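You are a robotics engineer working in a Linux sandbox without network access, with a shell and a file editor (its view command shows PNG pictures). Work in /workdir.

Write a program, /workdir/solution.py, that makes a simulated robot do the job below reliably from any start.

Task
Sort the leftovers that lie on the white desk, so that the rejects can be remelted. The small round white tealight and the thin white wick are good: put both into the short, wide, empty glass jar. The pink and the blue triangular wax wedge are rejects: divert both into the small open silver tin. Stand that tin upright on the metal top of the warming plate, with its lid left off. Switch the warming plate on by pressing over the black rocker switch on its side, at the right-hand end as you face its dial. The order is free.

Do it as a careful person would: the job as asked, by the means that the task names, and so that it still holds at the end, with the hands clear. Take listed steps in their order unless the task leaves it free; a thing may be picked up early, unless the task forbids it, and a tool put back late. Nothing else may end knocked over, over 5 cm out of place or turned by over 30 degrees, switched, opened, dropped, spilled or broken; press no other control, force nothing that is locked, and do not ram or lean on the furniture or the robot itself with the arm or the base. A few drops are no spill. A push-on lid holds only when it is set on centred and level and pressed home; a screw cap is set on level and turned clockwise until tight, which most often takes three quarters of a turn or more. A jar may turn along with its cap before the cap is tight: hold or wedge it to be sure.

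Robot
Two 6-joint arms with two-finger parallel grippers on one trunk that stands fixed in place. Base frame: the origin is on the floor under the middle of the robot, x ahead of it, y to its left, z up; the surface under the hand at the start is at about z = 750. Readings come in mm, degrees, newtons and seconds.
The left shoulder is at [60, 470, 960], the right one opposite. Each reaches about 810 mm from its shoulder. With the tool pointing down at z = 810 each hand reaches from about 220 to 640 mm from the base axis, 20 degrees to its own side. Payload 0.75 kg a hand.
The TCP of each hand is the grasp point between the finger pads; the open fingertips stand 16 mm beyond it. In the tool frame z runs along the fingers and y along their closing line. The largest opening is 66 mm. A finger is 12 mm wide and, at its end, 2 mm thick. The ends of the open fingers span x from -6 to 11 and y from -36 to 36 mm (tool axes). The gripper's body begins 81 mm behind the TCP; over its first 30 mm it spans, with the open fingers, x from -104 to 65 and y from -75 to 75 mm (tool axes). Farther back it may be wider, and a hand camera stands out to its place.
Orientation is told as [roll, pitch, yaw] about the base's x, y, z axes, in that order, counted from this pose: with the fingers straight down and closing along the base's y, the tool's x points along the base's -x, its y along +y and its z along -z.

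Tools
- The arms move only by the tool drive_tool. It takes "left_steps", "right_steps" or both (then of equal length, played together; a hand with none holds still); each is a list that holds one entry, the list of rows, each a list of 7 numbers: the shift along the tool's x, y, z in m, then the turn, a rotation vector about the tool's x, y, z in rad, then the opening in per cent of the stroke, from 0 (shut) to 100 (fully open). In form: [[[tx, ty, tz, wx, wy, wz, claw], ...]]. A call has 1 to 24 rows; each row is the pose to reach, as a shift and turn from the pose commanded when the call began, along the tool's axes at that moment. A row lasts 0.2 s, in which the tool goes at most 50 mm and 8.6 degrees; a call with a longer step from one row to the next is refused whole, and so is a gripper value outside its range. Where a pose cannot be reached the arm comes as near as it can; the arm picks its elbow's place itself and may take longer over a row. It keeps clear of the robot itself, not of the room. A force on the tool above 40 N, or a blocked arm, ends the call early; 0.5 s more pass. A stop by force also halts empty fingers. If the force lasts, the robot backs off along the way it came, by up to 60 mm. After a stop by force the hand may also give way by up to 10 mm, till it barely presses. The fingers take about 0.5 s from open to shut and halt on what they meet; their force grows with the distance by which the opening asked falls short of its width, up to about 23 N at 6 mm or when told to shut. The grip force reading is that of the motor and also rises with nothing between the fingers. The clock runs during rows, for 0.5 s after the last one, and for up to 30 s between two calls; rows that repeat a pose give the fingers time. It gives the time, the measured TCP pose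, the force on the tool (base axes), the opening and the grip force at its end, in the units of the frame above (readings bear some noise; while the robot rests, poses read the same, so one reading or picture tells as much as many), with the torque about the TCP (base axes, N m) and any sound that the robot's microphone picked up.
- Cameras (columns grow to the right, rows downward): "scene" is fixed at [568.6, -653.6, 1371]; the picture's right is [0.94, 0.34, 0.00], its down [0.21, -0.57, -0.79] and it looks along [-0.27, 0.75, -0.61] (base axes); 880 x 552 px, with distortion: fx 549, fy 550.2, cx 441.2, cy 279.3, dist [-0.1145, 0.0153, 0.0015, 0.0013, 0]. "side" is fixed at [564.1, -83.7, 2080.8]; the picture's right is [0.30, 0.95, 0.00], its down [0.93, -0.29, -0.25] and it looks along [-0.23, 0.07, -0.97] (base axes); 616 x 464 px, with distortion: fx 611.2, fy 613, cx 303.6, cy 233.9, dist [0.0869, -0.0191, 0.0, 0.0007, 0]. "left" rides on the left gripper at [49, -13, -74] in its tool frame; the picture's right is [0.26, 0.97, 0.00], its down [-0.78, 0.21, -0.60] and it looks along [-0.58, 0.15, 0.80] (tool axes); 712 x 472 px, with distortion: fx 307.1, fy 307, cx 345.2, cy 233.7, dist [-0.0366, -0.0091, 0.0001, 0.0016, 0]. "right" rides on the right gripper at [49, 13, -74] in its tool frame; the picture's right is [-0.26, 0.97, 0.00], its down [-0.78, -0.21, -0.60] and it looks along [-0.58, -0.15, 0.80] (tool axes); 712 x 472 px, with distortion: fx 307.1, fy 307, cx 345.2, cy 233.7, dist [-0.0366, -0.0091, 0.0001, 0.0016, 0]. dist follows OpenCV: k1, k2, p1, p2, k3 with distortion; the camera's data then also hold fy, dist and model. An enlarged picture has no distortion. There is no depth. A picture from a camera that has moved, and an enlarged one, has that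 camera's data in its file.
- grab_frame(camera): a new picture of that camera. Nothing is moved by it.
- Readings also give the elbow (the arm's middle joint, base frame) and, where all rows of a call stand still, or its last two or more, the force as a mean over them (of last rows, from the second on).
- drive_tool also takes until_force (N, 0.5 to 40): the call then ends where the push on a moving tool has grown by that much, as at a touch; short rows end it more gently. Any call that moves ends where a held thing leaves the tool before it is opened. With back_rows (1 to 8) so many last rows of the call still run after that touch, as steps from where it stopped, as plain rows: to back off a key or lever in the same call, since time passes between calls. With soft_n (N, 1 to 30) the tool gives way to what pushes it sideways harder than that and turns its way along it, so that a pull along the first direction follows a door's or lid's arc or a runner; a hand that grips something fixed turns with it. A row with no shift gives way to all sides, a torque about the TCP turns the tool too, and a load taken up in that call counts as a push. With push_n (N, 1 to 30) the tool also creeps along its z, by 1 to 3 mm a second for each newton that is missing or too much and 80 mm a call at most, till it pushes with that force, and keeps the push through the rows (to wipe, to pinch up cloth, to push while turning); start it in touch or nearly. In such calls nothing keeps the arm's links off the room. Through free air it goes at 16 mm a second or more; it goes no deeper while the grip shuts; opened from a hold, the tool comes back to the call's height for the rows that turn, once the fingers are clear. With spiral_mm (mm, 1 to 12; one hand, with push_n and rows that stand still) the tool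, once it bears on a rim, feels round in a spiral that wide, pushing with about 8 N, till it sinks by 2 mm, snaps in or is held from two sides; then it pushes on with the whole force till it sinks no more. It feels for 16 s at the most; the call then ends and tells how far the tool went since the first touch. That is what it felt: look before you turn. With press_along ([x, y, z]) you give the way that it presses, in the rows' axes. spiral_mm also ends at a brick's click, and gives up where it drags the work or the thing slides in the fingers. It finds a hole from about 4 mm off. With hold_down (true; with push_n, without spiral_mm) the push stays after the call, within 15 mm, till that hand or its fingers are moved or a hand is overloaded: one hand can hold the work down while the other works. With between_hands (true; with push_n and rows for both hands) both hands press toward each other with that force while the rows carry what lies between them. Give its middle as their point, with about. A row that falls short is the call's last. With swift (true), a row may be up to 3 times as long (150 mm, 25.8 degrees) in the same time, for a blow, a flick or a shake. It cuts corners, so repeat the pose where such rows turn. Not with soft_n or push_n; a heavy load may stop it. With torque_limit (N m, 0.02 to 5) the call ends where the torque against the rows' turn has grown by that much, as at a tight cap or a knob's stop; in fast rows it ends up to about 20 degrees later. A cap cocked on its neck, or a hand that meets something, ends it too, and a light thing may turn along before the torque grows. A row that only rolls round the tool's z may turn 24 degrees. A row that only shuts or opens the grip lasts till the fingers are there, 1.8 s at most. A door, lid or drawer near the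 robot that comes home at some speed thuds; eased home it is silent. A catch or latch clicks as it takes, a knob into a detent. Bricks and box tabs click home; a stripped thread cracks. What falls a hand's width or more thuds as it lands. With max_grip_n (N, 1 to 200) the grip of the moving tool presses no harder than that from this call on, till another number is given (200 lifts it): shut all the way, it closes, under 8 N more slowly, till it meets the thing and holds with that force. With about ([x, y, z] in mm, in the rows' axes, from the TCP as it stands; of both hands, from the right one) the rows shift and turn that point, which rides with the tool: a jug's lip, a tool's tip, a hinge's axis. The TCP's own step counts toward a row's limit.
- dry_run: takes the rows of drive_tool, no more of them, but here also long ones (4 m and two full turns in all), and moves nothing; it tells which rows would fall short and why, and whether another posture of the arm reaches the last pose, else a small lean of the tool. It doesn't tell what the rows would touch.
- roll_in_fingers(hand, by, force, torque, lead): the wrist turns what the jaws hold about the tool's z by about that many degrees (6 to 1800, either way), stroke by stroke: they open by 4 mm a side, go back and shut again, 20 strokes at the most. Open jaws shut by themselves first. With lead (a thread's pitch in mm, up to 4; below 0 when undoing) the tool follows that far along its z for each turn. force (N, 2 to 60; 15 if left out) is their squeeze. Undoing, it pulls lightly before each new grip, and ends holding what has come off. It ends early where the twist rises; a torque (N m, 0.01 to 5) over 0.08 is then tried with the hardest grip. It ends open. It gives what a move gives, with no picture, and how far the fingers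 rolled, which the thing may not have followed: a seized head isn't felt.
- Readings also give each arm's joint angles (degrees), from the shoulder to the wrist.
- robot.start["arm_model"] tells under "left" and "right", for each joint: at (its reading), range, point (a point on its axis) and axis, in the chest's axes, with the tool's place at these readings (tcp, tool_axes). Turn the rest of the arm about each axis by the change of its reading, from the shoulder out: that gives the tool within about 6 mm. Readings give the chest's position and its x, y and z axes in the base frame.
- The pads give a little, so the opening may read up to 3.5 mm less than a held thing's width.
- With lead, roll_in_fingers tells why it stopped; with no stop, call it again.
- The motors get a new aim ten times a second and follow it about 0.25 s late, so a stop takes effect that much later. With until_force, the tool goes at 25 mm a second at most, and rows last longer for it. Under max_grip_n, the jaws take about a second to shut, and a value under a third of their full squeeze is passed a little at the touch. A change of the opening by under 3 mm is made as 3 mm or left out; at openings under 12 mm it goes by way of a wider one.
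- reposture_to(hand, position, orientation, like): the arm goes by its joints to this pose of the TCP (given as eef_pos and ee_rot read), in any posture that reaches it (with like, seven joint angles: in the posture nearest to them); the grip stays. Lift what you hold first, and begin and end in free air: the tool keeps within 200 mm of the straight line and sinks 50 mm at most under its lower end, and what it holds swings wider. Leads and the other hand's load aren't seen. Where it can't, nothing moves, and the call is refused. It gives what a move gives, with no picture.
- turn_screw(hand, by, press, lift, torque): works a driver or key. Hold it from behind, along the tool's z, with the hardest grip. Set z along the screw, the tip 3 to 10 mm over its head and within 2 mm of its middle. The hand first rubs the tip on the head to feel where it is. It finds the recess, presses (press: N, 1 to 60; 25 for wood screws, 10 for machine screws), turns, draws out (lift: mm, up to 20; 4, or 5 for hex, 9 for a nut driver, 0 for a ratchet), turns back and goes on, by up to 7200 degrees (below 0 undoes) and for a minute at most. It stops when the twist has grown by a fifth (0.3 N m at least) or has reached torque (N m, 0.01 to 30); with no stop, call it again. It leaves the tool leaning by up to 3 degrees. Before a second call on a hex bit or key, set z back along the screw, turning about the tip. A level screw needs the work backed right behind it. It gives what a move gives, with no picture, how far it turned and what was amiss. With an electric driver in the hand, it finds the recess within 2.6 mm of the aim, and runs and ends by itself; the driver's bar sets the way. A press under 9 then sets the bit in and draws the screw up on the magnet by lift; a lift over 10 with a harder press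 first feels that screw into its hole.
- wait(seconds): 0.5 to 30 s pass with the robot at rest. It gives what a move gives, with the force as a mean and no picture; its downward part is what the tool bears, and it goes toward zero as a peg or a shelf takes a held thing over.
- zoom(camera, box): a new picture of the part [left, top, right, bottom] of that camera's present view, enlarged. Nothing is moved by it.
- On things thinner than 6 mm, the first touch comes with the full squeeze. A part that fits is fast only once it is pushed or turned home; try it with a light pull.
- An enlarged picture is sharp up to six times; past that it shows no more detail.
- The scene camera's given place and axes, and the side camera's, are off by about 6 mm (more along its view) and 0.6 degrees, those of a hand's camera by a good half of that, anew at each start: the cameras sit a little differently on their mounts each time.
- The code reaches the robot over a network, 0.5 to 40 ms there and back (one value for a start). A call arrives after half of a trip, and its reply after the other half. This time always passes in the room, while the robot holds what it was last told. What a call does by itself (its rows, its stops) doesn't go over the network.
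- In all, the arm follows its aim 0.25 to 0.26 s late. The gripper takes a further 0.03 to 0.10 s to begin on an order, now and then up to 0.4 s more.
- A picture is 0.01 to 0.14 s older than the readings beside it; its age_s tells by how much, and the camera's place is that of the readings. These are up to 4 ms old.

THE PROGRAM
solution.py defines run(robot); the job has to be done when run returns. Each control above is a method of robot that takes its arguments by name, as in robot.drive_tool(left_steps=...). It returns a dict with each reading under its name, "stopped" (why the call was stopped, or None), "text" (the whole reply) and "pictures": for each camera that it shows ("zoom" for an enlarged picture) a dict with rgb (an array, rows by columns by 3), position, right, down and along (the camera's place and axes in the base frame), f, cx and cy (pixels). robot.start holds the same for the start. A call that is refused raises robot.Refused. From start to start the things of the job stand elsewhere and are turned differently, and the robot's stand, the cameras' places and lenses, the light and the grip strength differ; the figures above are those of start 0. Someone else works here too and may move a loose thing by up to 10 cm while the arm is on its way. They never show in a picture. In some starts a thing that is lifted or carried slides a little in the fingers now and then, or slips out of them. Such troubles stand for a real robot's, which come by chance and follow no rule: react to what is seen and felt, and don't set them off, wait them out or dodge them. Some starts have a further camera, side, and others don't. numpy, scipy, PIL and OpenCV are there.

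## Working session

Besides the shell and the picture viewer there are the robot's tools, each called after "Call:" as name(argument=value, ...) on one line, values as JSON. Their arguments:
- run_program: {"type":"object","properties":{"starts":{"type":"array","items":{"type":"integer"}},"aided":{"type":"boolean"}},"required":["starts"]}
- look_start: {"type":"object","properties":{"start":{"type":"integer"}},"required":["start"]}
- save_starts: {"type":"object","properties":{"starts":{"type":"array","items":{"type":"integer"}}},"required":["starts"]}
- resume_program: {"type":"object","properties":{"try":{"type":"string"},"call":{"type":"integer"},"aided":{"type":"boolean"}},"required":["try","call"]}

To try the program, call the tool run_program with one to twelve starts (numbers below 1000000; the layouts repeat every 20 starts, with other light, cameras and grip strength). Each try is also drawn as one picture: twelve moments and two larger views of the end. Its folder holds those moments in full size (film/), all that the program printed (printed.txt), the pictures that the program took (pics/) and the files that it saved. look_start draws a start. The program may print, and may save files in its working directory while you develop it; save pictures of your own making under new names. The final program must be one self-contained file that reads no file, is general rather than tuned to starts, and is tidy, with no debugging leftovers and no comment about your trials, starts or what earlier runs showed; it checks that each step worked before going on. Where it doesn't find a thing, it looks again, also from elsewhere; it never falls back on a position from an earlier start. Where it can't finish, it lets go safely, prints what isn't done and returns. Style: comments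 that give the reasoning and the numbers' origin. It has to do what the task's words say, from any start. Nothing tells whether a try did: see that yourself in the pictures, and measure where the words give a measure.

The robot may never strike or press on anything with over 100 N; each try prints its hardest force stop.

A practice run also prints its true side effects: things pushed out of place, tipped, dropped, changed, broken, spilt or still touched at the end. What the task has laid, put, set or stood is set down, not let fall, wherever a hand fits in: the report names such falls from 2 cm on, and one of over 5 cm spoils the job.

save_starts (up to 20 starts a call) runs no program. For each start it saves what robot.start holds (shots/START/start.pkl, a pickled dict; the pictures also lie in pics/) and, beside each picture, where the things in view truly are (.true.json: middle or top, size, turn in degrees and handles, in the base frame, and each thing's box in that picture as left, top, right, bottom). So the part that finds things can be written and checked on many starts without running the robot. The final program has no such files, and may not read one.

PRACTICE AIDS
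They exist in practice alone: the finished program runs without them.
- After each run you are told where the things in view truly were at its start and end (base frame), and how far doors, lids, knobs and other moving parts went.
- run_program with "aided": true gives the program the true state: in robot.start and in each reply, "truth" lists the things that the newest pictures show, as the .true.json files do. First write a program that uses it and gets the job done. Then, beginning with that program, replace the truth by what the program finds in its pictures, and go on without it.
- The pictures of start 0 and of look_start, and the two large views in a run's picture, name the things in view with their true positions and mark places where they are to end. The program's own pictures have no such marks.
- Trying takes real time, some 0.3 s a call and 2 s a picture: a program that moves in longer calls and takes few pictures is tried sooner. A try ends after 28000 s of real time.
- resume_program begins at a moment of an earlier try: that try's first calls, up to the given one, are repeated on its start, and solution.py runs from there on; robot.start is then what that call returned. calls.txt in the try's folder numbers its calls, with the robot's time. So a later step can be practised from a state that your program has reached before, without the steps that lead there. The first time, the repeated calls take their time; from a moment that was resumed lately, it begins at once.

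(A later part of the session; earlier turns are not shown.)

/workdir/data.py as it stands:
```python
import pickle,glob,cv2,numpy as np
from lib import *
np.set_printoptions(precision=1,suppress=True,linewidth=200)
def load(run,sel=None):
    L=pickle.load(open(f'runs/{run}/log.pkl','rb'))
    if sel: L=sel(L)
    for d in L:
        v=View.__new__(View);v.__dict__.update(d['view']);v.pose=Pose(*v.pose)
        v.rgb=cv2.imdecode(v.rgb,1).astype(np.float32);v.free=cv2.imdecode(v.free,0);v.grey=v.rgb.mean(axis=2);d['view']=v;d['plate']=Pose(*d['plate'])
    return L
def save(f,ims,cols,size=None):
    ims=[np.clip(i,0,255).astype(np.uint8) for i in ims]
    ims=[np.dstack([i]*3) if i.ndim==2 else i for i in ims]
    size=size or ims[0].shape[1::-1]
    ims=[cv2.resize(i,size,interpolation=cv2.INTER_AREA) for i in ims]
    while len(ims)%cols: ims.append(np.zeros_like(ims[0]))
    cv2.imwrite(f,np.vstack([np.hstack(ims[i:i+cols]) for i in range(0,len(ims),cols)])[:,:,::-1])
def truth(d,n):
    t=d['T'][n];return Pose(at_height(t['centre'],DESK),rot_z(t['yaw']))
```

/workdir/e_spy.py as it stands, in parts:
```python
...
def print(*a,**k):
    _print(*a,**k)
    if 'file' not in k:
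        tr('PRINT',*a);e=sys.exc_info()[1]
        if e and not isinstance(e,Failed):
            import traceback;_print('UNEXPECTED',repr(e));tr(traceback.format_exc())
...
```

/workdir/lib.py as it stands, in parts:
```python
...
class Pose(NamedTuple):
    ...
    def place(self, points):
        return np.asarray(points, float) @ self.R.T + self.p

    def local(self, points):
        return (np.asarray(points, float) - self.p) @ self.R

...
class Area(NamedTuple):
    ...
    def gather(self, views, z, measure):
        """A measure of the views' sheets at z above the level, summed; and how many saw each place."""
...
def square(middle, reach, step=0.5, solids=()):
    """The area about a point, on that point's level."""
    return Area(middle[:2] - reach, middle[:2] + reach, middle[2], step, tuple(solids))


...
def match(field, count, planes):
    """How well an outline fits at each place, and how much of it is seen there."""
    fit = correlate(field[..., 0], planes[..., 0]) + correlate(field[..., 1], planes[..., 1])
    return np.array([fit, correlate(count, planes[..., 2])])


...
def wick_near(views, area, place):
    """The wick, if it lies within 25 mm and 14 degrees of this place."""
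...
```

Call:
run_program(starts=[70,71,73,74,75,76,78,79,81,83,92,97], aided=true)

```text
start 70: the program ran to its end; ended at 398 s after 245 calls; force stops 0; side effects: none; picture: runs/028_start70/film.png
truly, at the start (base frame, mm): tealight middle [471.0, -302.0, 758.0], turned 128.0 degrees; empty candle jar middle [306.0, -314.0, 794.0], turned -98.0 degrees; waxed wick middle [361.0, 29.0, 758.0], turned 180.0 degrees; wax wedge middle [248.0, 84.0, 753.0], turned -152.0 degrees; candle tin middle [372.0, 94.0, 775.0], turned -107.0 degrees; wax wedge middle [379.0, 183.0, 753.0], turned -90.0 degrees; warming plate top [537.0, 159.0, 862.0], turned -82.0 degrees; warming plate switch middle [568.0, 6.0, 806.0], turned to -0.0 degrees (shut 0.0, open 24.0); warming plate dial middle [452.0, 125.0, 795.0], turned to 0.0 degrees (shut 0.0, open 210.0); candle tin lid middle [550.0, -320.0, 755.0], turned -90.0 degrees; warming plate middle [541.0, 151.0, 806.0], turned -82.0 degrees; waxy wick holder middle [680.0, -150.0, 754.0], turned -90.0 degrees
truly, at the end (base frame, mm): tealight middle [302.0, -317.0, 765.0], turned 143.0 degrees; empty candle jar middle [306.0, -315.0, 794.0], turned -98.0 degrees; waxed wick middle [300.0, -316.0, 806.0], turned -149.0 degrees; wax wedge middle [535.0, 162.0, 869.0], turned -18.0 degrees; candle tin middle [534.0, 162.0, 887.0], turned -80.0 degrees; wax wedge middle [527.0, 165.0, 875.0], turned 43.0 degrees; warming plate top [537.0, 159.0, 862.0], turned -82.0 degrees; warming plate switch middle [568.0, 6.0, 806.0], turned to 24.0 degrees (shut 0.0, open 24.0); heat gun switch middle [508.0, 491.0, 803.0], turned to -0.0 degrees (shut 0.0, open 24.0); heat gun middle [500.0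, 452.0, 774.0], turned -103.0 degrees; heat gun cord middle [548.0, 701.0, 947.0]; wax wedge middle [261.0, 720.0, 753.0], turned 50.0 degrees; candle tin lid middle [550.0, -320.0, 755.0], turned -90.0 degrees; wax wedge middle [214.0, 726.0, 753.0], turned -75.0 degrees; wax wedge middle [303.0, 755.0, 753.0], turned -80.0 degrees; wax wedge middle [243.0, 760.0, 753.0], turned 110.0 degrees
truly, parts that move: warming plate switch turns from 0 (shut) to 24 (open) degrees: -0 at the start, -0 to 24 on the way, 24 at the end; warming plate dial turns from 0 (shut) to 210 (open) degrees: 0 at the start, 0 to 0 on the way, 0 at the end; heat gun switch turns from 0 (shut) to 24 (open) degrees: -0 at the start, -0 to -0 on the way, -0 at the end; front box flap turns from 0 (shut) to 200 (open) degrees: 181.1 at the start, 181.1 to 181.1 on the way, 181.1 at the end; tare key slides from 0 (shut) to 2 (open) mm: -0 at the start, -0 to -0 on the way, -0 at the end; left box flap turns from 0 (shut) to 200 (open) degrees: 158.1 at the start, 158.1 to 158.1 on the way, 158.1 at the end
All done.

start 71: the program ran to its end; ended at 400 s after 249 calls; force stops 0; side effects: none; picture: runs/028_start71/film.png
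truly, at the start (base frame, mm): tealight middle [573.0, -78.0, 758.0], turned 127.0 degrees; empty candle jar middle [270.0, -110.0, 794.0], turned -173.0 degrees; waxed wick middle [395.0, -79.0, 758.0], turned 175.0 degrees; wax wedge middle [396.0, 123.0, 753.0], turned 152.0 degrees; candle tin middle [238.0, 154.0, 775.0], turned -60.0 degrees; wax wedge middle [266.0, 344.0, 753.0], turned 99.0 degrees; warming plate top [537.0, 209.0, 862.0], turned -82.0 degrees; warming plate switch middle [568.0, 56.0, 806.0], turned to -0.0 degrees (shut 0.0, open 24.0); warming plate dial middle [452.0, 175.0, 795.0], turned to 0.0 degrees (shut 0.0, open 210.0); warming plate middle [541.0, 201.0, 806.0], turned -82.0 degrees; candle tin lid middle [550.0, -270.0, 755.0], turned -90.0 degrees; heat gun middle [500.0, 502.0, 774.0], turned -103.0 degrees; heat gun switch middle [508.0, 541.0, 803.0], turned to -0.0 degrees (shut 0.0, open 24.0); waxy wick holder middle [680.0, -100.0, 754.0], turned -90.0 degrees; front box flap middle [771.0, 31.0, 974.0], turned to 181.1 degrees (shut 0.0, open 200.0)
truly, at the end (base frame, mm): tealight middle [273.0, -102.0, 765.0], turned 158.0 degrees; empty candle jar middle [270.0, -110.0, 794.0], turned -174.0 degrees; waxed wick middle [270.0, -115.0, 805.0], turned -36.0 degrees; wax wedge middle [543.0, 212.0, 869.0], turned -148.0 degrees; candle tin middle [536.0, 209.0, 887.0], turned -7.0 degrees; wax wedge middle [532.0, 204.0, 875.0], turned 104.0 degrees; warming plate top [537.0, 209.0, 862.0], turned -82.0 degrees; warming plate switch middle [568.0, 56.0, 806.0], turned to 24.0 degrees (shut 0.0, open 24.0); heat gun switch middle [508.0, 541.0, 803.0], turned to -0.0 degrees (shut 0.0, open 24.0); heat gun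 middle [500.0, 502.0, 774.0], turned -103.0 degrees; heat gun cord middle [548.0, 751.0, 947.0]; warming plate dial middle [452.0, 175.0, 795.0], turned to 0.0 degrees (shut 0.0, open 210.0); candle tin lid middle [550.0, -270.0, 755.0], turned -90.0 degrees; warming plate middle [541.0, 201.0, 806.0], turned -82.0 degrees; wax wedge middle [261.0, 770.0, 753.0], turned 50.0 degrees; wax wedge middle [214.0, 776.0, 753.0], turned -75.0 degrees
truly, parts that move: warming plate switch turns from 0 (shut) to 24 (open) degrees: -0 at the start, -0 to 24 on the way, 24 at the end; warming plate dial turns from 0 (shut) to 210 (open) degrees: 0 at the start, 0 to 0 on the way, 0 at the end; heat gun switch turns from 0 (shut) to 24 (open) degrees: -0 at the start, -0 to -0 on the way, -0 at the end; front box flap turns from 0 (shut) to 200 (open) degrees: 181.1 at the start, 181.1 to 181.1 on the way, 181.1 at the end; fan rotor turns from 0 (shut) to 360 (open) degrees: 0 at the start, 0 to 0 on the way, 0 at the end; tare key slides from 0 (shut) to 2 (open) mm: -0 at the start, -0 to -0 on the way, -0 at the end; left box flap turns from 0 (shut) to 200 (open) degrees: 158.1 at the start, 158.1 to 158.1 on the way, 158.1 at the end
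blue wedge: the left arm stopped: stopped in row 11 (left hand): the held thing left the tool; the commanded pose is now the measured one
All done.

start 73: the program ran to its end; ended at 332 s after 199 calls; force stops 0; side effects: none; picture: runs/028_start73/film.png
truly, at the start (base frame, mm): tealight middle [580.0, -228.0, 758.0], turned -136.0 degrees; empty candle jar middle [269.0, -302.0, 794.0], turned -163.0 degrees; waxed wick middle [270.0, -125.0, 758.0], turned 94.0 degrees; wax wedge middle [341.0, -68.0, 753.0], turned -122.0 degrees; candle tin middle [273.0, 120.0, 775.0], turned -60.0 degrees; wax wedge middle [304.0, 249.0, 753.0], turned -1.0 degrees; warming plate top [537.0, 159.0, 862.0], turned -82.0 degrees; warming plate switch middle [568.0, 6.0, 806.0], turned to -0.0 degrees (shut 0.0, open 24.0); warming plate dial middle [452.0, 125.0, 795.0], turned to 0.0 degrees (shut 0.0, open 210.0); warming plate middle [541.0, 151.0, 806.0], turned -82.0 degrees; heat gun middle [500.0, 452.0, 774.0], turned -103.0 degrees
truly, at the end (base frame, mm): tealight middle [270.0, -298.0, 765.0], turned -121.0 degrees; empty candle jar middle [268.0, -301.0, 794.0], turned -162.0 degrees; waxed wick middle [257.0, -308.0, 821.0], turned -152.0 degrees; wax wedge middle [537.0, 161.0, 869.0], turned -3.0 degrees; candle tin middle [536.0, 161.0, 887.0], turned 44.0 degrees; wax wedge middle [535.0, 159.0, 875.0], turned -137.0 degrees; warming plate top [537.0, 159.0, 862.0], turned -82.0 degrees; warming plate switch middle [568.0, 6.0, 806.0], turned to 24.0 degrees (shut 0.0, open 24.0); heat gun switch middle [508.0, 491.0, 803.0], turned to -0.0 degrees (shut 0.0, open 24.0); heat gun middle [500.0, 452.0, 774.0],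 turned -103.0 degrees; heat gun cord middle [548.0, 701.0, 947.0]; wax wedge middle [261.0, 720.0, 753.0], turned 50.0 degrees; candle tin lid middle [550.0, -320.0, 755.0], turned -90.0 degrees; wax wedge middle [214.0, 726.0, 753.0], turned -75.0 degrees; wax wedge middle [303.0, 755.0, 753.0], turned -80.0 degrees; wax wedge middle [243.0, 760.0, 753.0], turned 110.0 degrees
truly, parts that move: warming plate switch turns from 0 (shut) to 24 (open) degrees: -0 at the start, -0 to 24 on the way, 24 at the end; warming plate dial turns from 0 (shut) to 210 (open) degrees: 0 at the start, 0 to 0 on the way, 0 at the end; heat gun switch turns from 0 (shut) to 24 (open) degrees: -0 at the start, -0 to -0 on the way, -0 at the end; front box flap turns from 0 (shut) to 200 (open) degrees: 181.1 at the start, 181.1 to 181.1 on the way, 181.1 at the end; tare key slides from 0 (shut) to 2 (open) mm: -0 at the start, -0 to -0 on the way, -0 at the end; left box flap turns from 0 (shut) to 200 (open) degrees: 158.1 at the start, 158.1 to 158.1 on the way, 158.1 at the end
All done.

start 74: the program ran to its end; ended at 320 s after 196 calls; force stops 0; side effects: none; picture: runs/028_start74/film.png
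truly, at the start (base frame, mm): tealight middle [451.0, -30.0, 758.0], turned -72.0 degrees; empty candle jar middle [267.0, -174.0, 794.0], turned 157.0 degrees; waxed wick middle [249.0, -56.0, 758.0], turned 66.0 degrees; wax wedge middle [400.0, 59.0, 753.0], turned 12.0 degrees; candle tin middle [306.0, 165.0, 775.0], turned 111.0 degrees; wax wedge middle [379.0, 344.0, 753.0], turned -131.0 degrees; warming plate top [537.0, 209.0, 862.0], turned -82.0 degrees; warming plate switch middle [568.0, 56.0, 806.0], turned to -0.0 degrees (shut 0.0, open 24.0); warming plate dial middle [452.0, 175.0, 795.0], turned to 0.0 degrees (shut 0.0, open 210.0); candle tin lid middle [550.0, -270.0, 755.0], turned -90.0 degrees; warming plate middle [541.0, 201.0, 806.0], turned -82.0 degrees; waxy wick holder middle [680.0, -100.0, 754.0], turned -90.0 degrees; front box flap middle [771.0, 31.0, 974.0], turned to 181.1 degrees (shut 0.0, open 200.0)
truly, at the end (base frame, mm): tealight middle [266.0, -174.0, 765.0], turned -57.0 degrees; empty candle jar middle [266.0, -174.0, 794.0], turned 157.0 degrees; waxed wick middle [267.0, -174.0, 808.0], turned -88.0 degrees; wax wedge middle [537.0, 209.0, 869.0], turned -36.0 degrees; candle tin middle [536.0, 209.0, 887.0], turned 120.0 degrees; wax wedge middle [536.0, 203.0, 875.0], turned -142.0 degrees; warming plate top [537.0, 209.0, 862.0], turned -82.0 degrees; warming plate switch middle [568.0, 56.0, 806.0], turned to 24.0 degrees (shut 0.0, open 24.0); heat gun middle [500.0, 502.0, 774.0], turned -103.0 degrees; heat gun cord middle [548.0, 751.0, 947.0]; warming plate dial middle [452.0, 175.0, 795.0], turned to 0.0 degrees (shut 0.0, open 210.0); candle tin lid middle [550.0, -270.0, 755.0], turned -90.0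 degrees; warming plate middle [541.0, 201.0, 806.0], turned -82.0 degrees; fan rotor middle [423.0, -860.0, 824.0], turned to 0.0 degrees (shut 0.0, open 360.0)
truly, parts that move: warming plate switch turns from 0 (shut) to 24 (open) degrees: -0 at the start, -0 to 24 on the way, 24 at the end; warming plate dial turns from 0 (shut) to 210 (open) degrees: 0 at the start, 0 to 0 on the way, 0 at the end; front box flap turns from 0 (shut) to 200 (open) degrees: 181.1 at the start, 181.1 to 181.1 on the way, 181.1 at the end; tare key slides from 0 (shut) to 2 (open) mm: -0 at the start, -0 to -0 on the way, -0 at the end; left box flap turns from 0 (shut) to 200 (open) degrees: 158.1 at the start, 158.1 to 158.1 on the way, 158.1 at the end; heat gun switch turns from 0 (shut) to 24 (open) degrees: -0 at the start, -0 to -0 on the way, -0 at the end; fan rotor turns from 0 (shut) to 360 (open) degrees: 0 at the start, 0 to 0 on the way, 0 at the end
All done.

start 75: the program ran to its end; ended at 320 s after 196 calls; force stops 0; side effects: none; picture: runs/028_start75/film.png
truly, at the start (base frame, mm): tealight middle [517.0, -116.0, 758.0], turned -120.0 degrees; empty candle jar middle [331.0, -170.0, 794.0], turned 17.0 degrees; waxed wick middle [315.0, -87.0, 758.0], turned -171.0 degrees; wax wedge middle [401.0, 6.0, 753.0], turned -69.0 degrees; candle tin middle [320.0, 90.0, 775.0], turned -168.0 degrees; wax wedge middle [240.0, 165.0, 753.0], turned -19.0 degrees; warming plate top [537.0, 159.0, 862.0], turned -82.0 degrees; warming plate switch middle [568.0, 5.0, 806.0], turned to -0.0 degrees (shut 0.0, open 24.0); warming plate dial middle [452.0, 125.0, 795.0], turned to 0.0 degrees (shut 0.0, open 210.0); warming plate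 middle [541.0, 151.0, 806.0], turned -82.0 degrees
truly, at the end (base frame, mm): tealight middle [336.0, -166.0, 765.0], turned -105.0 degrees; empty candle jar middle [331.0, -170.0, 794.0], turned 17.0 degrees; waxed wick middle [321.0, -173.0, 819.0], turned -179.0 degrees; wax wedge middle [547.0, 154.0, 869.0], turned 179.0 degrees; candle tin middle [539.0, 159.0, 887.0], turned 134.0 degrees; wax wedge middle [539.0, 163.0, 875.0], turned -108.0 degrees; warming plate top [537.0, 159.0, 862.0], turned -82.0 degrees; warming plate switch middle [568.0, 5.0, 806.0], turned to 24.0 degrees (shut 0.0, open 24.0); heat gun switch middle [508.0, 490.0, 803.0], turned to -0.0 degrees (shut 0.0, open 24.0); heat gun middle [500.0, 452.0, 774.0], turned -103.0 degrees; heat gun cord middle [548.0, 701.0, 947.0]; wax wedge middle [261.0, 720.0, 753.0], turned 50.0 degrees; candle tin lid middle [550.0, -320.0, 755.0], turned -90.0 degrees; wax wedge middle [214.0, 726.0, 753.0], turned -75.0 degrees; wax wedge middle [303.0, 755.0, 753.0], turned -80.0 degrees; wax wedge middle [243.0, 760.0, 753.0], turned 110.0 degrees
truly, parts that move: warming plate switch turns from 0 (shut) to 24 (open) degrees: -0 at the start, -0 to 24 on the way, 24 at the end; warming plate dial turns from 0 (shut) to 210 (open) degrees: 0 at the start, 0 to 0 on the way, 0 at the end; heat gun switch turns from 0 (shut) to 24 (open) degrees: -0 at the start, -0 to -0 on the way, -0 at the end; front box flap turns from 0 (shut) to 200 (open) degrees: 181.1 at the start, 181.1 to 181.1 on the way, 181.1 at the end; tare key slides from 0 (shut) to 2 (open) mm: -0 at the start, -0 to -0 on the way, -0 at the end; left box flap turns from 0 (shut) to 200 (open) degrees: 158.1 at the start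, 158.1 to 158.1 on the way, 158.1 at the end
All done.

start 76: the program ran to its end; ended at 363 s after 227 calls; force stops 0; side effects: none; picture: runs/028_start76/film.png
truly, at the start (base frame, mm): tealight middle [565.0, -99.0, 758.0], turned 5.0 degrees; empty candle jar middle [279.0, -159.0, 794.0], turned 159.0 degrees; waxed wick middle [288.0, 31.0, 758.0], turned 11.0 degrees; wax wedge middle [259.0, 140.0, 753.0], turned 83.0 degrees; candle tin middle [345.0, 162.0, 775.0], turned 49.0 degrees; wax wedge middle [295.0, 379.0, 753.0], turned 159.0 degrees; warming plate top [537.0, 209.0, 862.0], turned -82.0 degrees; warming plate switch middle [568.0, 55.0, 806.0], turned to -0.0 degrees (shut 0.0, open 24.0); warming plate dial middle [452.0, 175.0, 795.0], turned to 0.0 degrees (shut 0.0, open 210.0); candle tin lid middle [550.0, -270.0, 755.0], turned -90.0 degrees; warming plate middle [541.0, 201.0, 806.0], turned -82.0 degrees; waxy wick holder middle [680.0, -100.0, 754.0], turned -90.0 degrees; front box flap middle [771.0, 31.0, 974.0], turned to 181.1 degrees (shut 0.0, open 200.0)
truly, at the end (base frame, mm): tealight middle [286.0, -155.0, 765.0], turned 20.0 degrees; empty candle jar middle [279.0, -159.0, 794.0], turned 160.0 degrees; waxed wick middle [280.0, -169.0, 820.0], turned -88.0 degrees; wax wedge middle [538.0, 218.0, 869.0], turned 8.0 degrees; candle tin middle [536.0, 209.0, 887.0], turned 24.0 degrees; wax wedge middle [534.0, 207.0, 875.0], turned 107.0 degrees; warming plate top [537.0, 209.0, 862.0], turned -82.0 degrees; warming plate switch middle [568.0, 55.0, 806.0], turned to 24.0 degrees (shut 0.0, open 24.0); heat gun switch middle [508.0, 540.0, 803.0], turned to -0.0 degrees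 (shut 0.0, open 24.0); heat gun middle [500.0, 502.0, 774.0], turned -103.0 degrees; heat gun cord middle [549.0, 751.0, 947.0]; candle tin lid middle [550.0, -270.0, 755.0], turned -90.0 degrees; warming plate dial middle [452.0, 175.0, 795.0], turned to 0.0 degrees (shut 0.0, open 210.0); warming plate middle [541.0, 201.0, 806.0], turned -82.0 degrees
truly, parts that move: warming plate switch turns from 0 (shut) to 24 (open) degrees: -0 at the start, -0 to 24 on the way, 24 at the end; warming plate dial turns from 0 (shut) to 210 (open) degrees: 0 at the start, 0 to 0 on the way, 0 at the end; front box flap turns from 0 (shut) to 200 (open) degrees: 181.1 at the start, 181.1 to 181.1 on the way, 181.1 at the end; heat gun switch turns from 0 (shut) to 24 (open) degrees: -0 at the start, -0 to -0 on the way, -0 at the end; fan rotor turns from 0 (shut) to 360 (open) degrees: 0 at the start, 0 to 0 on the way, 0 at the end; tare key slides from 0 (shut) to 2 (open) mm: -0 at the start, -0 to -0 on the way, -0 at the end; left box flap turns from 0 (shut) to 200 (open) degrees: 158.1 at the start, 158.1 to 158.1 on the way, 158.1 at the end
All done.

start 78: the program ran to its end; ended at 323 s after 196 calls; force stops 0; side effects: none; picture: runs/028_start78/film.png
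truly, at the start (base frame, mm): tealight middle [497.0, -139.0, 758.0], turned 37.0 degrees; empty candle jar middle [338.0, -296.0, 794.0], turned -99.0 degrees; waxed wick middle [227.0, -116.0, 758.0], turned -82.0 degrees; wax wedge middle [218.0, 28.0, 753.0], turned -59.0 degrees; candle tin middle [341.0, 88.0, 775.0], turned 47.0 degrees; wax wedge middle [395.0, 304.0, 753.0], turned -60.0 degrees; warming plate top [537.0, 159.0, 862.0], turned -82.0 degrees; warming plate switch middle [568.0, 6.0, 806.0], turned to -0.0 degrees (shut 0.0, open 24.0); warming plate dial middle [452.0, 125.0, 795.0], turned to 0.0 degrees (shut 0.0, open 210.0); warming plate middle [541.0, 151.0, 806.0], turned -82.0 degrees; heat gun middle [500.0, 452.0, 774.0], turned -103.0 degrees; heat gun switch middle [508.0, 491.0, 803.0], turned to -0.0 degrees (shut 0.0, open 24.0)
truly, at the end (base frame, mm): tealight middle [334.0, -297.0, 765.0], turned 37.0 degrees; empty candle jar middle [338.0, -297.0, 794.0], turned -99.0 degrees; waxed wick middle [334.0, -300.0, 806.0], turned -150.0 degrees; wax wedge middle [534.0, 153.0, 869.0], turned 141.0 degrees; candle tin middle [533.0, 161.0, 887.0], turned 133.0 degrees; wax wedge middle [532.0, 166.0, 875.0], turned -41.0 degrees; warming plate top [537.0, 159.0, 862.0], turned -82.0 degrees; warming plate switch middle [568.0, 6.0, 806.0], turned to 24.0 degrees (shut 0.0, open 24.0); heat gun switch middle [508.0, 491.0, 803.0], turned to -0.0 degrees (shut 0.0, open 24.0); heat gun middle [500.0, 452.0, 774.0], turned -103.0 degrees; heat gun cord middle [548.0, 701.0, 947.0]; candle tin lid middle [550.0, -320.0, 755.0], turned -90.0 degrees; wax wedge middle [261.0, 720.0, 753.0], turned 50.0 degrees; wax wedge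 middle [214.0, 726.0, 753.0], turned -75.0 degrees; wax wedge middle [303.0, 755.0, 753.0], turned -80.0 degrees; wax wedge middle [243.0, 760.0, 753.0], turned 110.0 degrees
truly, parts that move: warming plate switch turns from 0 (shut) to 24 (open) degrees: -0 at the start, -0 to 24 on the way, 24 at the end; warming plate dial turns from 0 (shut) to 210 (open) degrees: 0 at the start, 0 to 0 on the way, 0 at the end; heat gun switch turns from 0 (shut) to 24 (open) degrees: -0 at the start, -0 to -0 on the way, -0 at the end; front box flap turns from 0 (shut) to 200 (open) degrees: 181.1 at the start, 181.1 to 181.1 on the way, 181.1 at the end; tare key slides from 0 (shut) to 2 (open) mm: -0 at the start, -0 to -0 on the way, -0 at the end; left box flap turns from 0 (shut) to 200 (open) degrees: 158.1 at the start, 158.1 to 158.1 on the way, 158.1 at the end
All done.

start 79: the program ran to its end; ended at 368 s after 224 calls; force stops 0; side effects: none; picture: runs/028_start79/film.png
truly, at the start (base frame, mm): tealight middle [503.0, -208.0, 758.0], turned -149.0 degrees; empty candle jar middle [232.0, -285.0, 794.0], turned -172.0 degrees; waxed wick middle [407.0, -211.0, 758.0], turned -109.0 degrees; wax wedge middle [223.0, -149.0, 753.0], turned 79.0 degrees; candle tin middle [259.0, 31.0, 775.0], turned -84.0 degrees; wax wedge middle [350.0, 204.0, 753.0], turned -142.0 degrees; warming plate top [537.0, 109.0, 862.0], turned -82.0 degrees; warming plate switch middle [568.0, -44.0, 806.0], turned to -0.0 degrees (shut 0.0, open 24.0); candle tin lid middle [550.0, -370.0, 755.0], turned -90.0 degrees; warming plate dial middle [452.0, 75.0, 795.0], turned to 0.0 degrees (shut 0.0, open 210.0); waxy wick holder middle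 [680.0, -200.0, 754.0], turned -90.0 degrees; warming plate middle [541.0, 101.0, 806.0], turned -82.0 degrees; front box flap middle [771.0, -69.0, 974.0], turned to 181.1 degrees (shut 0.0, open 200.0); tissue middle [753.0, -351.0, 755.0], its own corners [[681.0, -342.0, 750.0], [739.0, -422.0, 752.0], [825.0, -362.0, 754.0], [766.0, -279.0, 750.0]], 85% lying open
truly, at the end (base frame, mm): tealight middle [230.0, -288.0, 765.0], turned -147.0 degrees; empty candle jar middle [232.0, -287.0, 794.0], turned -170.0 degrees; waxed wick middle [229.0, -290.0, 806.0], turned -135.0 degrees; wax wedge middle [543.0, 112.0, 869.0], turned -46.0 degrees; candle tin middle [534.0, 110.0, 887.0], turned 88.0 degrees; wax wedge middle [535.0, 110.0, 875.0], turned 111.0 degrees; warming plate top [537.0, 109.0, 862.0], turned -82.0 degrees; warming plate switch middle [568.0, -44.0, 806.0], turned to 24.0 degrees (shut 0.0, open 24.0); heat gun cord middle [548.0, 651.0, 947.0]; heat gun middle [500.0, 402.0, 774.0], turned -103.0 degrees; candle tin lid middle [550.0, -370.0, 755.0], turned -90.0 degrees
truly, parts that move: warming plate switch turns from 0 (shut) to 24 (open) degrees: -0 at the start, -0 to 24 on the way, 24 at the end; warming plate dial turns from 0 (shut) to 210 (open) degrees: 0 at the start, 0 to 0 on the way, 0 at the end; front box flap turns from 0 (shut) to 200 (open) degrees: 181.1 at the start, 181.1 to 181.1 on the way, 181.1 at the end; tare key slides from 0 (shut) to 2 (open) mm: -0 at the start, -0 to -0 on the way, -0 at the end; left box flap turns from 0 (shut) to 200 (open) degrees: 158.1 at the start, 158.1 to 158.1 on the way, 158.1 at the end; heat gun switch turns from 0 (shut) to 24 (open) degrees: -0 at the start, -0 to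 -0 on the way, -0 at the end
All done.

start 81: the program ran to its end; ended at 345 s after 217 calls; force stops 0; side effects: none; picture: runs/028_start81/film.png
truly, at the start (base frame, mm): tealight middle [570.0, -72.0, 758.0], turned 163.0 degrees; empty candle jar middle [277.0, -270.0, 794.0], turned -78.0 degrees; waxed wick middle [253.0, -117.0, 758.0], turned -4.0 degrees; wax wedge middle [264.0, -2.0, 753.0], turned -171.0 degrees; candle tin middle [332.0, 112.0, 775.0], turned 127.0 degrees; wax wedge middle [294.0, 203.0, 753.0], turned -79.0 degrees; warming plate top [537.0, 159.0, 862.0], turned -82.0 degrees; warming plate switch middle [568.0, 5.0, 806.0], turned to -0.0 degrees (shut 0.0, open 24.0); warming plate dial middle [452.0, 125.0, 795.0], turned to 0.0 degrees (shut 0.0, open 210.0); warming plate middle [541.0, 151.0, 806.0], turned -82.0 degrees; candle tin lid middle [550.0, -320.0, 755.0], turned -90.0 degrees; heat gun middle [500.0, 452.0, 774.0], turned -103.0 degrees
truly, at the end (base frame, mm): tealight middle [271.0, -272.0, 765.0], turned 178.0 degrees; empty candle jar middle [276.0, -270.0, 794.0], turned -77.0 degrees; waxed wick middle [272.0, -274.0, 806.0], turned -132.0 degrees; wax wedge middle [535.0, 161.0, 869.0], turned -119.0 degrees; candle tin middle [537.0, 160.0, 887.0], turned 68.0 degrees; wax wedge middle [538.0, 164.0, 875.0], turned -118.0 degrees; warming plate top [537.0, 159.0, 862.0], turned -82.0 degrees; warming plate switch middle [568.0, 5.0, 806.0], turned to 24.0 degrees (shut 0.0, open 24.0); heat gun switch middle [508.0, 490.0, 803.0], turned to -0.0 degrees (shut 0.0, open 24.0); heat gun middle [500.0, 452.0, 774.0], turned -103.0 degrees; heat gun cord middle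 [548.0, 701.0, 947.0]; candle tin lid middle [550.0, -320.0, 755.0], turned -90.0 degrees; wax wedge middle [261.0, 720.0, 753.0], turned 50.0 degrees; wax wedge middle [214.0, 726.0, 753.0], turned -75.0 degrees; wax wedge middle [303.0, 755.0, 753.0], turned -80.0 degrees; wax wedge middle [243.0, 760.0, 753.0], turned 110.0 degrees
truly, parts that move: warming plate switch turns from 0 (shut) to 24 (open) degrees: -0 at the start, -0 to 24 on the way, 24 at the end; warming plate dial turns from 0 (shut) to 210 (open) degrees: 0 at the start, 0 to 0 on the way, 0 at the end; front box flap turns from 0 (shut) to 200 (open) degrees: 181.1 at the start, 181.1 to 181.1 on the way, 181.1 at the end; heat gun switch turns from 0 (shut) to 24 (open) degrees: -0 at the start, -0 to -0 on the way, -0 at the end; tare key slides from 0 (shut) to 2 (open) mm: -0 at the start, -0 to -0 on the way, -0 at the end; left box flap turns from 0 (shut) to 200 (open) degrees: 158.1 at the start, 158.1 to 158.1 on the way, 158.1 at the end
All done.

start 83: the program ran to its end; ended at 349 s after 218 calls; force stops 0; side effects: none; picture: runs/028_start83/film.png
truly, at the start (base frame, mm): tealight middle [540.0, -200.0, 758.0], turned -40.0 degrees; empty candle jar middle [269.0, -332.0, 794.0], turned 47.0 degrees; waxed wick middle [234.0, -66.0, 758.0], turned 61.0 degrees; wax wedge middle [326.0, 93.0, 753.0], turned 176.0 degrees; candle tin middle [242.0, 113.0, 775.0], turned -35.0 degrees; wax wedge middle [215.0, 282.0, 753.0], turned 173.0 degrees; warming plate top [487.0, 159.0, 862.0], turned -82.0 degrees; warming plate switch middle [518.0, 5.0, 806.0], turned to -0.0 degrees (shut 0.0, open 24.0); warming plate dial middle [402.0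, 125.0, 795.0], turned to 0.0 degrees (shut 0.0, open 210.0); warming plate middle [491.0, 151.0, 806.0], turned -82.0 degrees; candle tin lid middle [500.0, -320.0, 755.0], turned -90.0 degrees; heat gun middle [450.0, 452.0, 774.0], turned -103.0 degrees; front box flap middle [721.0, -19.0, 974.0], turned to 181.1 degrees (shut 0.0, open 200.0); waxy wick holder middle [630.0, -150.0, 754.0], turned -90.0 degrees; heat gun switch middle [458.0, 490.0, 803.0], turned to -0.0 degrees (shut 0.0, open 24.0)
truly, at the end (base frame, mm): tealight middle [266.0, -334.0, 765.0], turned -55.0 degrees; empty candle jar middle [269.0, -332.0, 794.0], turned 46.0 degrees; waxed wick middle [254.0, -332.0, 821.0], turned 176.0 degrees; wax wedge middle [482.0, 160.0, 869.0], turned 17.0 degrees; candle tin middle [487.0, 160.0, 887.0], turned -6.0 degrees; wax wedge middle [485.0, 161.0, 875.0], turned -28.0 degrees; warming plate top [487.0, 159.0, 862.0], turned -82.0 degrees; warming plate switch middle [518.0, 5.0, 806.0], turned to 24.0 degrees (shut 0.0, open 24.0); heat gun switch middle [458.0, 490.0, 803.0], turned to -0.0 degrees (shut 0.0, open 24.0); heat gun middle [450.0, 452.0, 774.0], turned -103.0 degrees; heat gun cord middle [498.0, 701.0, 947.0]; candle tin lid middle [500.0, -320.0, 755.0], turned -90.0 degrees; wax wedge middle [211.0, 720.0, 753.0], turned 50.0 degrees; wax wedge middle [253.0, 755.0, 753.0], turned -80.0 degrees; warming plate middle [491.0, 151.0, 806.0], turned -82.0 degrees; warming plate dial middle [402.0, 125.0, 795.0], turned to 0.0 degrees (shut 0.0, open 210.0)
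truly, parts that move: warming plate switch turns from 0 (shut) to 24 (open) degrees: -0 at the start, -0 to 24 on the way, 24 at the end; warming plate dial turns from 0 (shut) to 210 (open) degrees: 0 at the start, 0 to 0 on the way, 0 at the end; front box flap turns from 0 (shut) to 200 (open) degrees: 181.1 at the start, 181.1 to 181.1 on the way, 181.1 at the end; heat gun switch turns from 0 (shut) to 24 (open) degrees: -0 at the start, -0 to -0 on the way, -0 at the end; tare key slides from 0 (shut) to 2 (open) mm: -0 at the start, -0 to -0 on the way, -0 at the end; left box flap turns from 0 (shut) to 200 (open) degrees: 158.1 at the start, 158.1 to 158.1 on the way, 158.1 at the end
All done.

start 92: the program ran to its end; ended at 319 s after 196 calls; force stops 0; side effects: none; picture: runs/028_start92/film.png
truly, at the start (base frame, mm): tealight middle [601.0, -264.0, 758.0], turned -136.0 degrees; empty candle jar middle [286.0, -265.0, 794.0], turned 97.0 degrees; waxed wick middle [361.0, -176.0, 758.0], turned 14.0 degrees; wax wedge middle [318.0, 59.0, 753.0], turned 178.0 degrees; candle tin middle [415.0, 17.0, 775.0], turned -133.0 degrees; wax wedge middle [355.0, 159.0, 753.0], turned 50.0 degrees; warming plate top [587.0, 109.0, 862.0], turned -82.0 degrees; warming plate switch middle [618.0, -44.0, 806.0], turned to -0.0 degrees (shut 0.0, open 24.0); warming plate dial middle [502.0, 75.0, 795.0], turned to 0.0 degrees (shut 0.0, open 210.0); warming plate middle [591.0, 101.0, 806.0], turned -82.0 degrees; candle tin lid middle [600.0, -370.0, 755.0], turned -90.0 degrees
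truly, at the end (base frame, mm): tealight middle [285.0, -263.0, 765.0], turned -121.0 degrees; empty candle jar middle [285.0, -265.0, 794.0], turned 97.0 degrees; waxed wick middle [273.0, -268.0, 820.0], turned -165.0 degrees; wax wedge middle [590.0, 111.0, 869.0], turned 165.0 degrees; candle tin middle [587.0, 110.0, 887.0], turned -106.0 degrees; wax wedge middle [576.0, 112.0, 875.0], turned 134.0 degrees; warming plate top [587.0, 109.0, 862.0], turned -82.0 degrees; warming plate switch middle [618.0, -44.0, 806.0], turned to 24.0 degrees (shut 0.0, open 24.0); heat gun switch middle [558.0, 441.0, 803.0], turned to -0.0 degrees (shut 0.0, open 24.0); heat gun cord middle [598.0, 651.0, 947.0]; heat gun middle [550.0, 402.0, 774.0], turned -103.0 degrees; wax wedge middle [311.0, 670.0, 753.0], turned 50.0 degrees; wax wedge middle [264.0, 676.0, 753.0], turned -75.0 degrees; wax wedge middle [353.0, 705.0, 753.0], turned -80.0 degrees; wax wedge middle [293.0, 710.0, 753.0], turned 110.0 degrees; wax wedge middle [240.0, 715.0, 753.0], turned 160.0 degrees
truly, parts that move: warming plate switch turns from 0 (shut) to 24 (open) degrees: -0 at the start, -0 to 24 on the way, 24 at the end; warming plate dial turns from 0 (shut) to 210 (open) degrees: 0 at the start, 0 to 0 on the way, 0 at the end; heat gun switch turns from 0 (shut) to 24 (open) degrees: -0 at the start, -0 to -0 on the way, -0 at the end; front box flap turns from 0 (shut) to 200 (open) degrees: 181.1 at the start, 181.1 to 181.1 on the way, 181.1 at the end; tare key slides from 0 (shut) to 2 (open) mm: -0 at the start, -0 to -0 on the way, -0 at the end; left box flap turns from 0 (shut) to 200 (open) degrees: 158.1 at the start, 158.1 to 158.1 on the way, 158.1 at the end
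All done.

start 97: the program ran to its end; ended at 388 s after 231 calls; force stops 0; side effects: none; picture: runs/028_start97/film.png
truly, at the start (base frame, mm): tealight middle [496.0, -259.0, 758.0], turned -7.0 degrees; empty candle jar middle [426.0, -367.0, 794.0], turned 91.0 degrees; waxed wick middle [381.0, -175.0, 758.0], turned 179.0 degrees; wax wedge middle [362.0, -64.0, 753.0], turned 175.0 degrees; candle tin middle [359.0, 32.0, 775.0], turned 118.0 degrees; wax wedge middle [408.0, 153.0, 753.0], turned 116.0 degrees; warming plate top [587.0, 109.0, 862.0], turned -82.0 degrees; warming plate switch middle [618.0, -45.0, 806.0], turned to -0.0 degrees (shut 0.0, open 24.0); warming plate dial middle [502.0, 75.0, 795.0], turned to 0.0 degrees (shut 0.0, open 210.0); warming plate middle [591.0, 101.0, 806.0], turned -82.0 degrees
truly, at the end (base frame, mm): tealight middle [427.0, -367.0, 765.0], turned -174.0 degrees; empty candle jar middle [426.0, -367.0, 794.0], turned 91.0 degrees; waxed wick middle [414.0, -356.0, 822.0], turned 132.0 degrees; wax wedge middle [594.0, 107.0, 869.0], turned -147.0 degrees; candle tin middle [586.0, 110.0, 887.0], turned 165.0 degrees; wax wedge middle [587.0, 114.0, 875.0], turned 165.0 degrees; warming plate top [587.0, 109.0, 862.0], turned -82.0 degrees; warming plate switch middle [618.0, -45.0, 806.0], turned to 24.0 degrees (shut 0.0, open 24.0); heat gun switch middle [558.0, 440.0, 803.0], turned to -0.0 degrees (shut 0.0, open 24.0); heat gun cord middle [598.0, 651.0, 947.0]; heat gun middle [550.0, 402.0, 774.0], turned -103.0 degrees; wax wedge middle [311.0, 670.0, 753.0], turned 50.0 degrees; wax wedge middle [264.0, 676.0, 753.0], turned -75.0 degrees; wax wedge middle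 [353.0, 705.0, 753.0], turned -80.0 degrees; wax wedge middle [293.0, 710.0, 753.0], turned 110.0 degrees; wax wedge middle [241.0, 715.0, 753.0], turned 160.0 degrees
truly, parts that move: warming plate switch turns from 0 (shut) to 24 (open) degrees: -0 at the start, -0 to 24 on the way, 24 at the end; warming plate dial turns from 0 (shut) to 210 (open) degrees: 0 at the start, 0 to 0 on the way, 0 at the end; heat gun switch turns from 0 (shut) to 24 (open) degrees: -0 at the start, -0 to -0 on the way, -0 at the end; front box flap turns from 0 (shut) to 200 (open) degrees: 181.1 at the start, 181.1 to 181.1 on the way, 181.1 at the end; tare key slides from 0 (shut) to 2 (open) mm: -0 at the start, -0 to -0 on the way, -0 at the end; left box flap turns from 0 (shut) to 200 (open) degrees: 158.1 at the start, 158.1 to 158.1 on the way, 158.1 at the end
All done.
```

```bash
cd /workdir && grep -E "False|MOVED|RECOVER|PRINT .*:|lost|  call" runs/028_*/trace.txt | grep -v "heard: click" | cut -c10-190; echo; grep -A22 "plan .* blue" runs/028_start71/trace.txt | cut -c1-170 | head -24; for s in 97 79; do echo $s; grep -c spot runs/028_start$s/trace.txt; grep plan runs/028_start$s/trace.txt | cut -c1-90; done
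```

```text
start70/trace.txt:  134  spot 81 False wick lost
start71/trace.txt:  260   call 151 stopped in row 11 (left hand): the held thing left the tool; the commanded pose is now the measured one []
start71/trace.txt:  260 PRINT blue wedge: the left arm stopped: stopped in row 11 (left hand): the held thing left the tool; the commanded pose is now the measured one
start71/trace.txt:  260 RECOVER 151 [array([254.4, 241. , 880.4]), array([ 331.5, -469. , 1027.1])] [0.0, 65.7]
start76/trace.txt:  212   MOVED tin [ 50. -54.   0.] [119, 682]
start76/trace.txt:  246  spot 149 False tin[398. 102.] e[ 3.2 -5.5]
start78/trace.txt:  260   MOVED tin [7. 3. 0.] [41, 614]
start79/trace.txt:   96   MOVED tealight [ 18. -49.   0.] [750, 119]
start79/trace.txt:   96  spot 60 False tealight lost
start83/trace.txt:  192   MOVED tin [ 15. -51.   0.] [109, 643]
start83/trace.txt:  221  spot 136 False tin[254.  64.] e[-3.2  1.8]
start97/trace.txt:  103   MOVED tealight [  5. -84.   0.] [795, 120]
start97/trace.txt:  103  spot 60 False tealight lost

  236 plan 138 blue wedge left lean -10 w 39 57 tilt 0 None
  239  spot 140 True blue[263. 347.]99° e[-3.3  2.7]0°
  244  spot 142 True blue[262. 346.]99° e[-3.8  2.5]0°
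  254  hold 38.1 [ 2.6 -1.8 17.3] -90
  254  picked 150 38.1
  260   call 151 stopped in row 11 (left hand): the held thing left the tool; the commanded pose is now the measured one []
  260 PRINT blue wedge: the left arm stopped: stopped in row 11 (left hand): the held thing left the tool; the commanded pose is now the measured one
  260 RECOVER 151 [array([254.4, 241. , 880.4]), array([ 331.5, -469. , 1027.1])] [0.0, 65.7]
  261  letgo 152 0.0 lean 10 low 863.8
  289 survey 184 jar[ 272. -106.] e[1.8 3.9] tin[238. 158.] e[-1.   3.2] lid[ 555. -264.] e[4.8 5.8] blue[244. 275.]96° e[-1.7  3.7]-1°
  289 plan 184 blue wedge left lean -10 w 34.5 52.5 tilt 0 None
  306  spot 187 True blue[244. 274.]96° e[-2.   3.3]-1°
  311  spot 189 True blue[244. 274.]96° e[-2.4  2.7]-1°
  321  hold 33.7 [13.  -6.8 19.1] -24
  321  picked 197 33.7
  327  hold 33.7 [12.6 -6.2 19. ] -20
  327  spot 200 True tin[237. 158.] e[-1.8  3.2]
  332  spot 203 True tin[239. 156.] e[-0.3  0.9]
  334  letgo 204 33.7 lean 10 low 795.7
  339  spot 209 True tin[237. 158.] e[-1.7  2.8]
  339 arrived blue wedge True [231.0, 156.0, 763.0] 0
  339 plan 209 tin left lean 0 w 2 20 tilt 0 None
  342  spot 211 True tin[238. 158.] e[-1.5  2.8]
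  344  spot 213 True tin[237. 158.] e[-1.8  2.7]
97
26
   72 plan 56 tealight right lean 0 w 38 56 tilt 0 None
  128 plan 89 tealight right lean 10 w 38 56 tilt 0 None
  190 plan 111 wick right lean 25 w 2.5 20.5 tilt 0 None
  237 plan 140 pink wedge right lean 10 w 34.5 52.5 tilt 0 None
  283 plan 168 blue wedge left lean 10 w 39 57 tilt 0 None
  329 plan 196 tin left lean 28 w 2 20 tilt 0 None
79
25
   66 plan 56 tealight right lean 0 w 38 56 tilt 0 None
  121 plan 89 tealight right lean 0 w 38 56 tilt 0 None
  173 plan 109 wick right lean 25 w 2.5 20.5 tilt 0 None
  213 plan 132 pink wedge right lean -20 w 34.5 52.5 tilt 0 None
  254 plan 156 blue wedge left lean 0 w 39 57 tilt 0 None
  304 plan 186 tin left lean -10 w 2 20 tilt 0 None
```

```bash
cd /workdir && grep -B3 -A5 "wick lost" runs/028_start70/trace.txt | cut -c1-230; head -1 runs/028_start70/trace.txt | grep -o "wick.*"; grep -B9 -A4 "MOVED" runs/028_start78/trace.txt | cut -c1-130
```

```text
  122 arrived tealight True [302.0, -317.0, 765.0] 0
  122 plan 77 wick right lean 25 w 2.5 20.5 tilt 0 None
  130  spot 79 True wick[362.  30.]179° e[1.  0.8]-1°
  134  spot 81 False wick lost
  161 survey 110 jar[ 304. -314.] e[-1.5  0.8] tin[373.  94.] e[ 0.6 -0.2] lid[ 548. -322.] e[-2.1 -1.7] pink[249.  84.]-153° e[1.1 0.3]-1° blue[381. 183.]-90° e[ 1.8 -0.3]0° wick[362.  29.]180° e[ 1.  -0.1]0°
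  161 plan 110 wick right lean 25 w 2.5 20.5 tilt 0 None
  188  spot 112 True wick[362.  30.]179° e[1.  0.8]-1°
  192  spot 114 True wick[362.  30.]179° e[1.  0.9]-1°
  207  hold 1.6 [-20.8   0.   30.3] -90
wick[362.  29.]180° e[ 1.  -0.1]0°
  224 plan 135 blue wedge left lean 10 w 34.5 52.5 tilt 0 None
  229  spot 137 True blue[394. 303.]-60° e[-1.1 -1. ]0°
  233  spot 139 True blue[394. 303.]-60° e[-0.9 -0.7]0°
  243  hold 33.5 [-8.4  6.7 19.6] 160
  243  picked 146 33.5
  250  hold 33.5 [-8.5  6.7 19.6] 160
  250  spot 149 True tin[341.  88.] e[-0.1 -0.4]
  255  spot 152 True tin[340.  88.] e[-0.6  0.2]
  257  letgo 153 33.5 lean 0 low 793.8
  260   MOVED tin [7. 3. 0.] [41, 614]
  263  spot 158 True tin[347.  91.] e[-0.8 -1. ]
  263 arrived blue wedge True [352.0, 93.0, 763.0] 0
  263 plan 158 tin left lean 0 w 2 20 tilt 0 None
  266  spot 160 True tin[347.  91.] e[-0.5 -0.9]
```

```bash
cd /workdir && cat > t_a.py <<'E'
from data import *
ims=[]
for d in load('028_start70',lambda L:[d for d in L if d['call'] in (81,114) and d['tag']=='spot wick']):
    t=truth(d,'wick');s=wick_near([d['view']],square(t.p,85),t);print(t.local(s.place.p),s.score);ims.append(d['view'].rgb)
    a=square(t.p,85,.7);l,c=a.gather([d['view']],4.3,thin_lines);ims.append(128+127*l[...,0]-60*(c==0))
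save('pics/a.png',ims,4,(450,330))
import re
C=pickle.load(open('runs/028_start78/calls.pkl','rb'))
for i in range(151,158):
    n,k,t,_=C[i];print(i+1,n,*[l.split(':',1)[1] for l in t.split('\n') if re.match('left_(eef_pos|contact_force|opening)',l)],_[0][1])
E
python3 t_a.py
```

```text
[22.  -1.3  0. ] 0.7162141799926758
[ 4. -1.  0.] 0.7158716917037964
152 grab_frame 0.0
153 drive_tool  [337.1, 93.0, 816.1]  [1.8, -3.9, 5.1]  33.5 0.0
154 drive_tool  [336.6, 92.6, 815.2]  [1.4, -2.1, 6.3]  39.7 40.0
155 drive_tool  [335.6, 92.4, 814.9]  [1.2, -0.2, 6.2]  21.7 21.5
156 drive_tool  [334.5, 91.2, 858.1]  [-1.1, 1.6, -9.1]  21.7 21.5
157 drive_tool  [352.6, 74.1, 894.3]  [-13.6, 17.6, -2.1]  65.7 66.0
158 grab_frame 66.0
```

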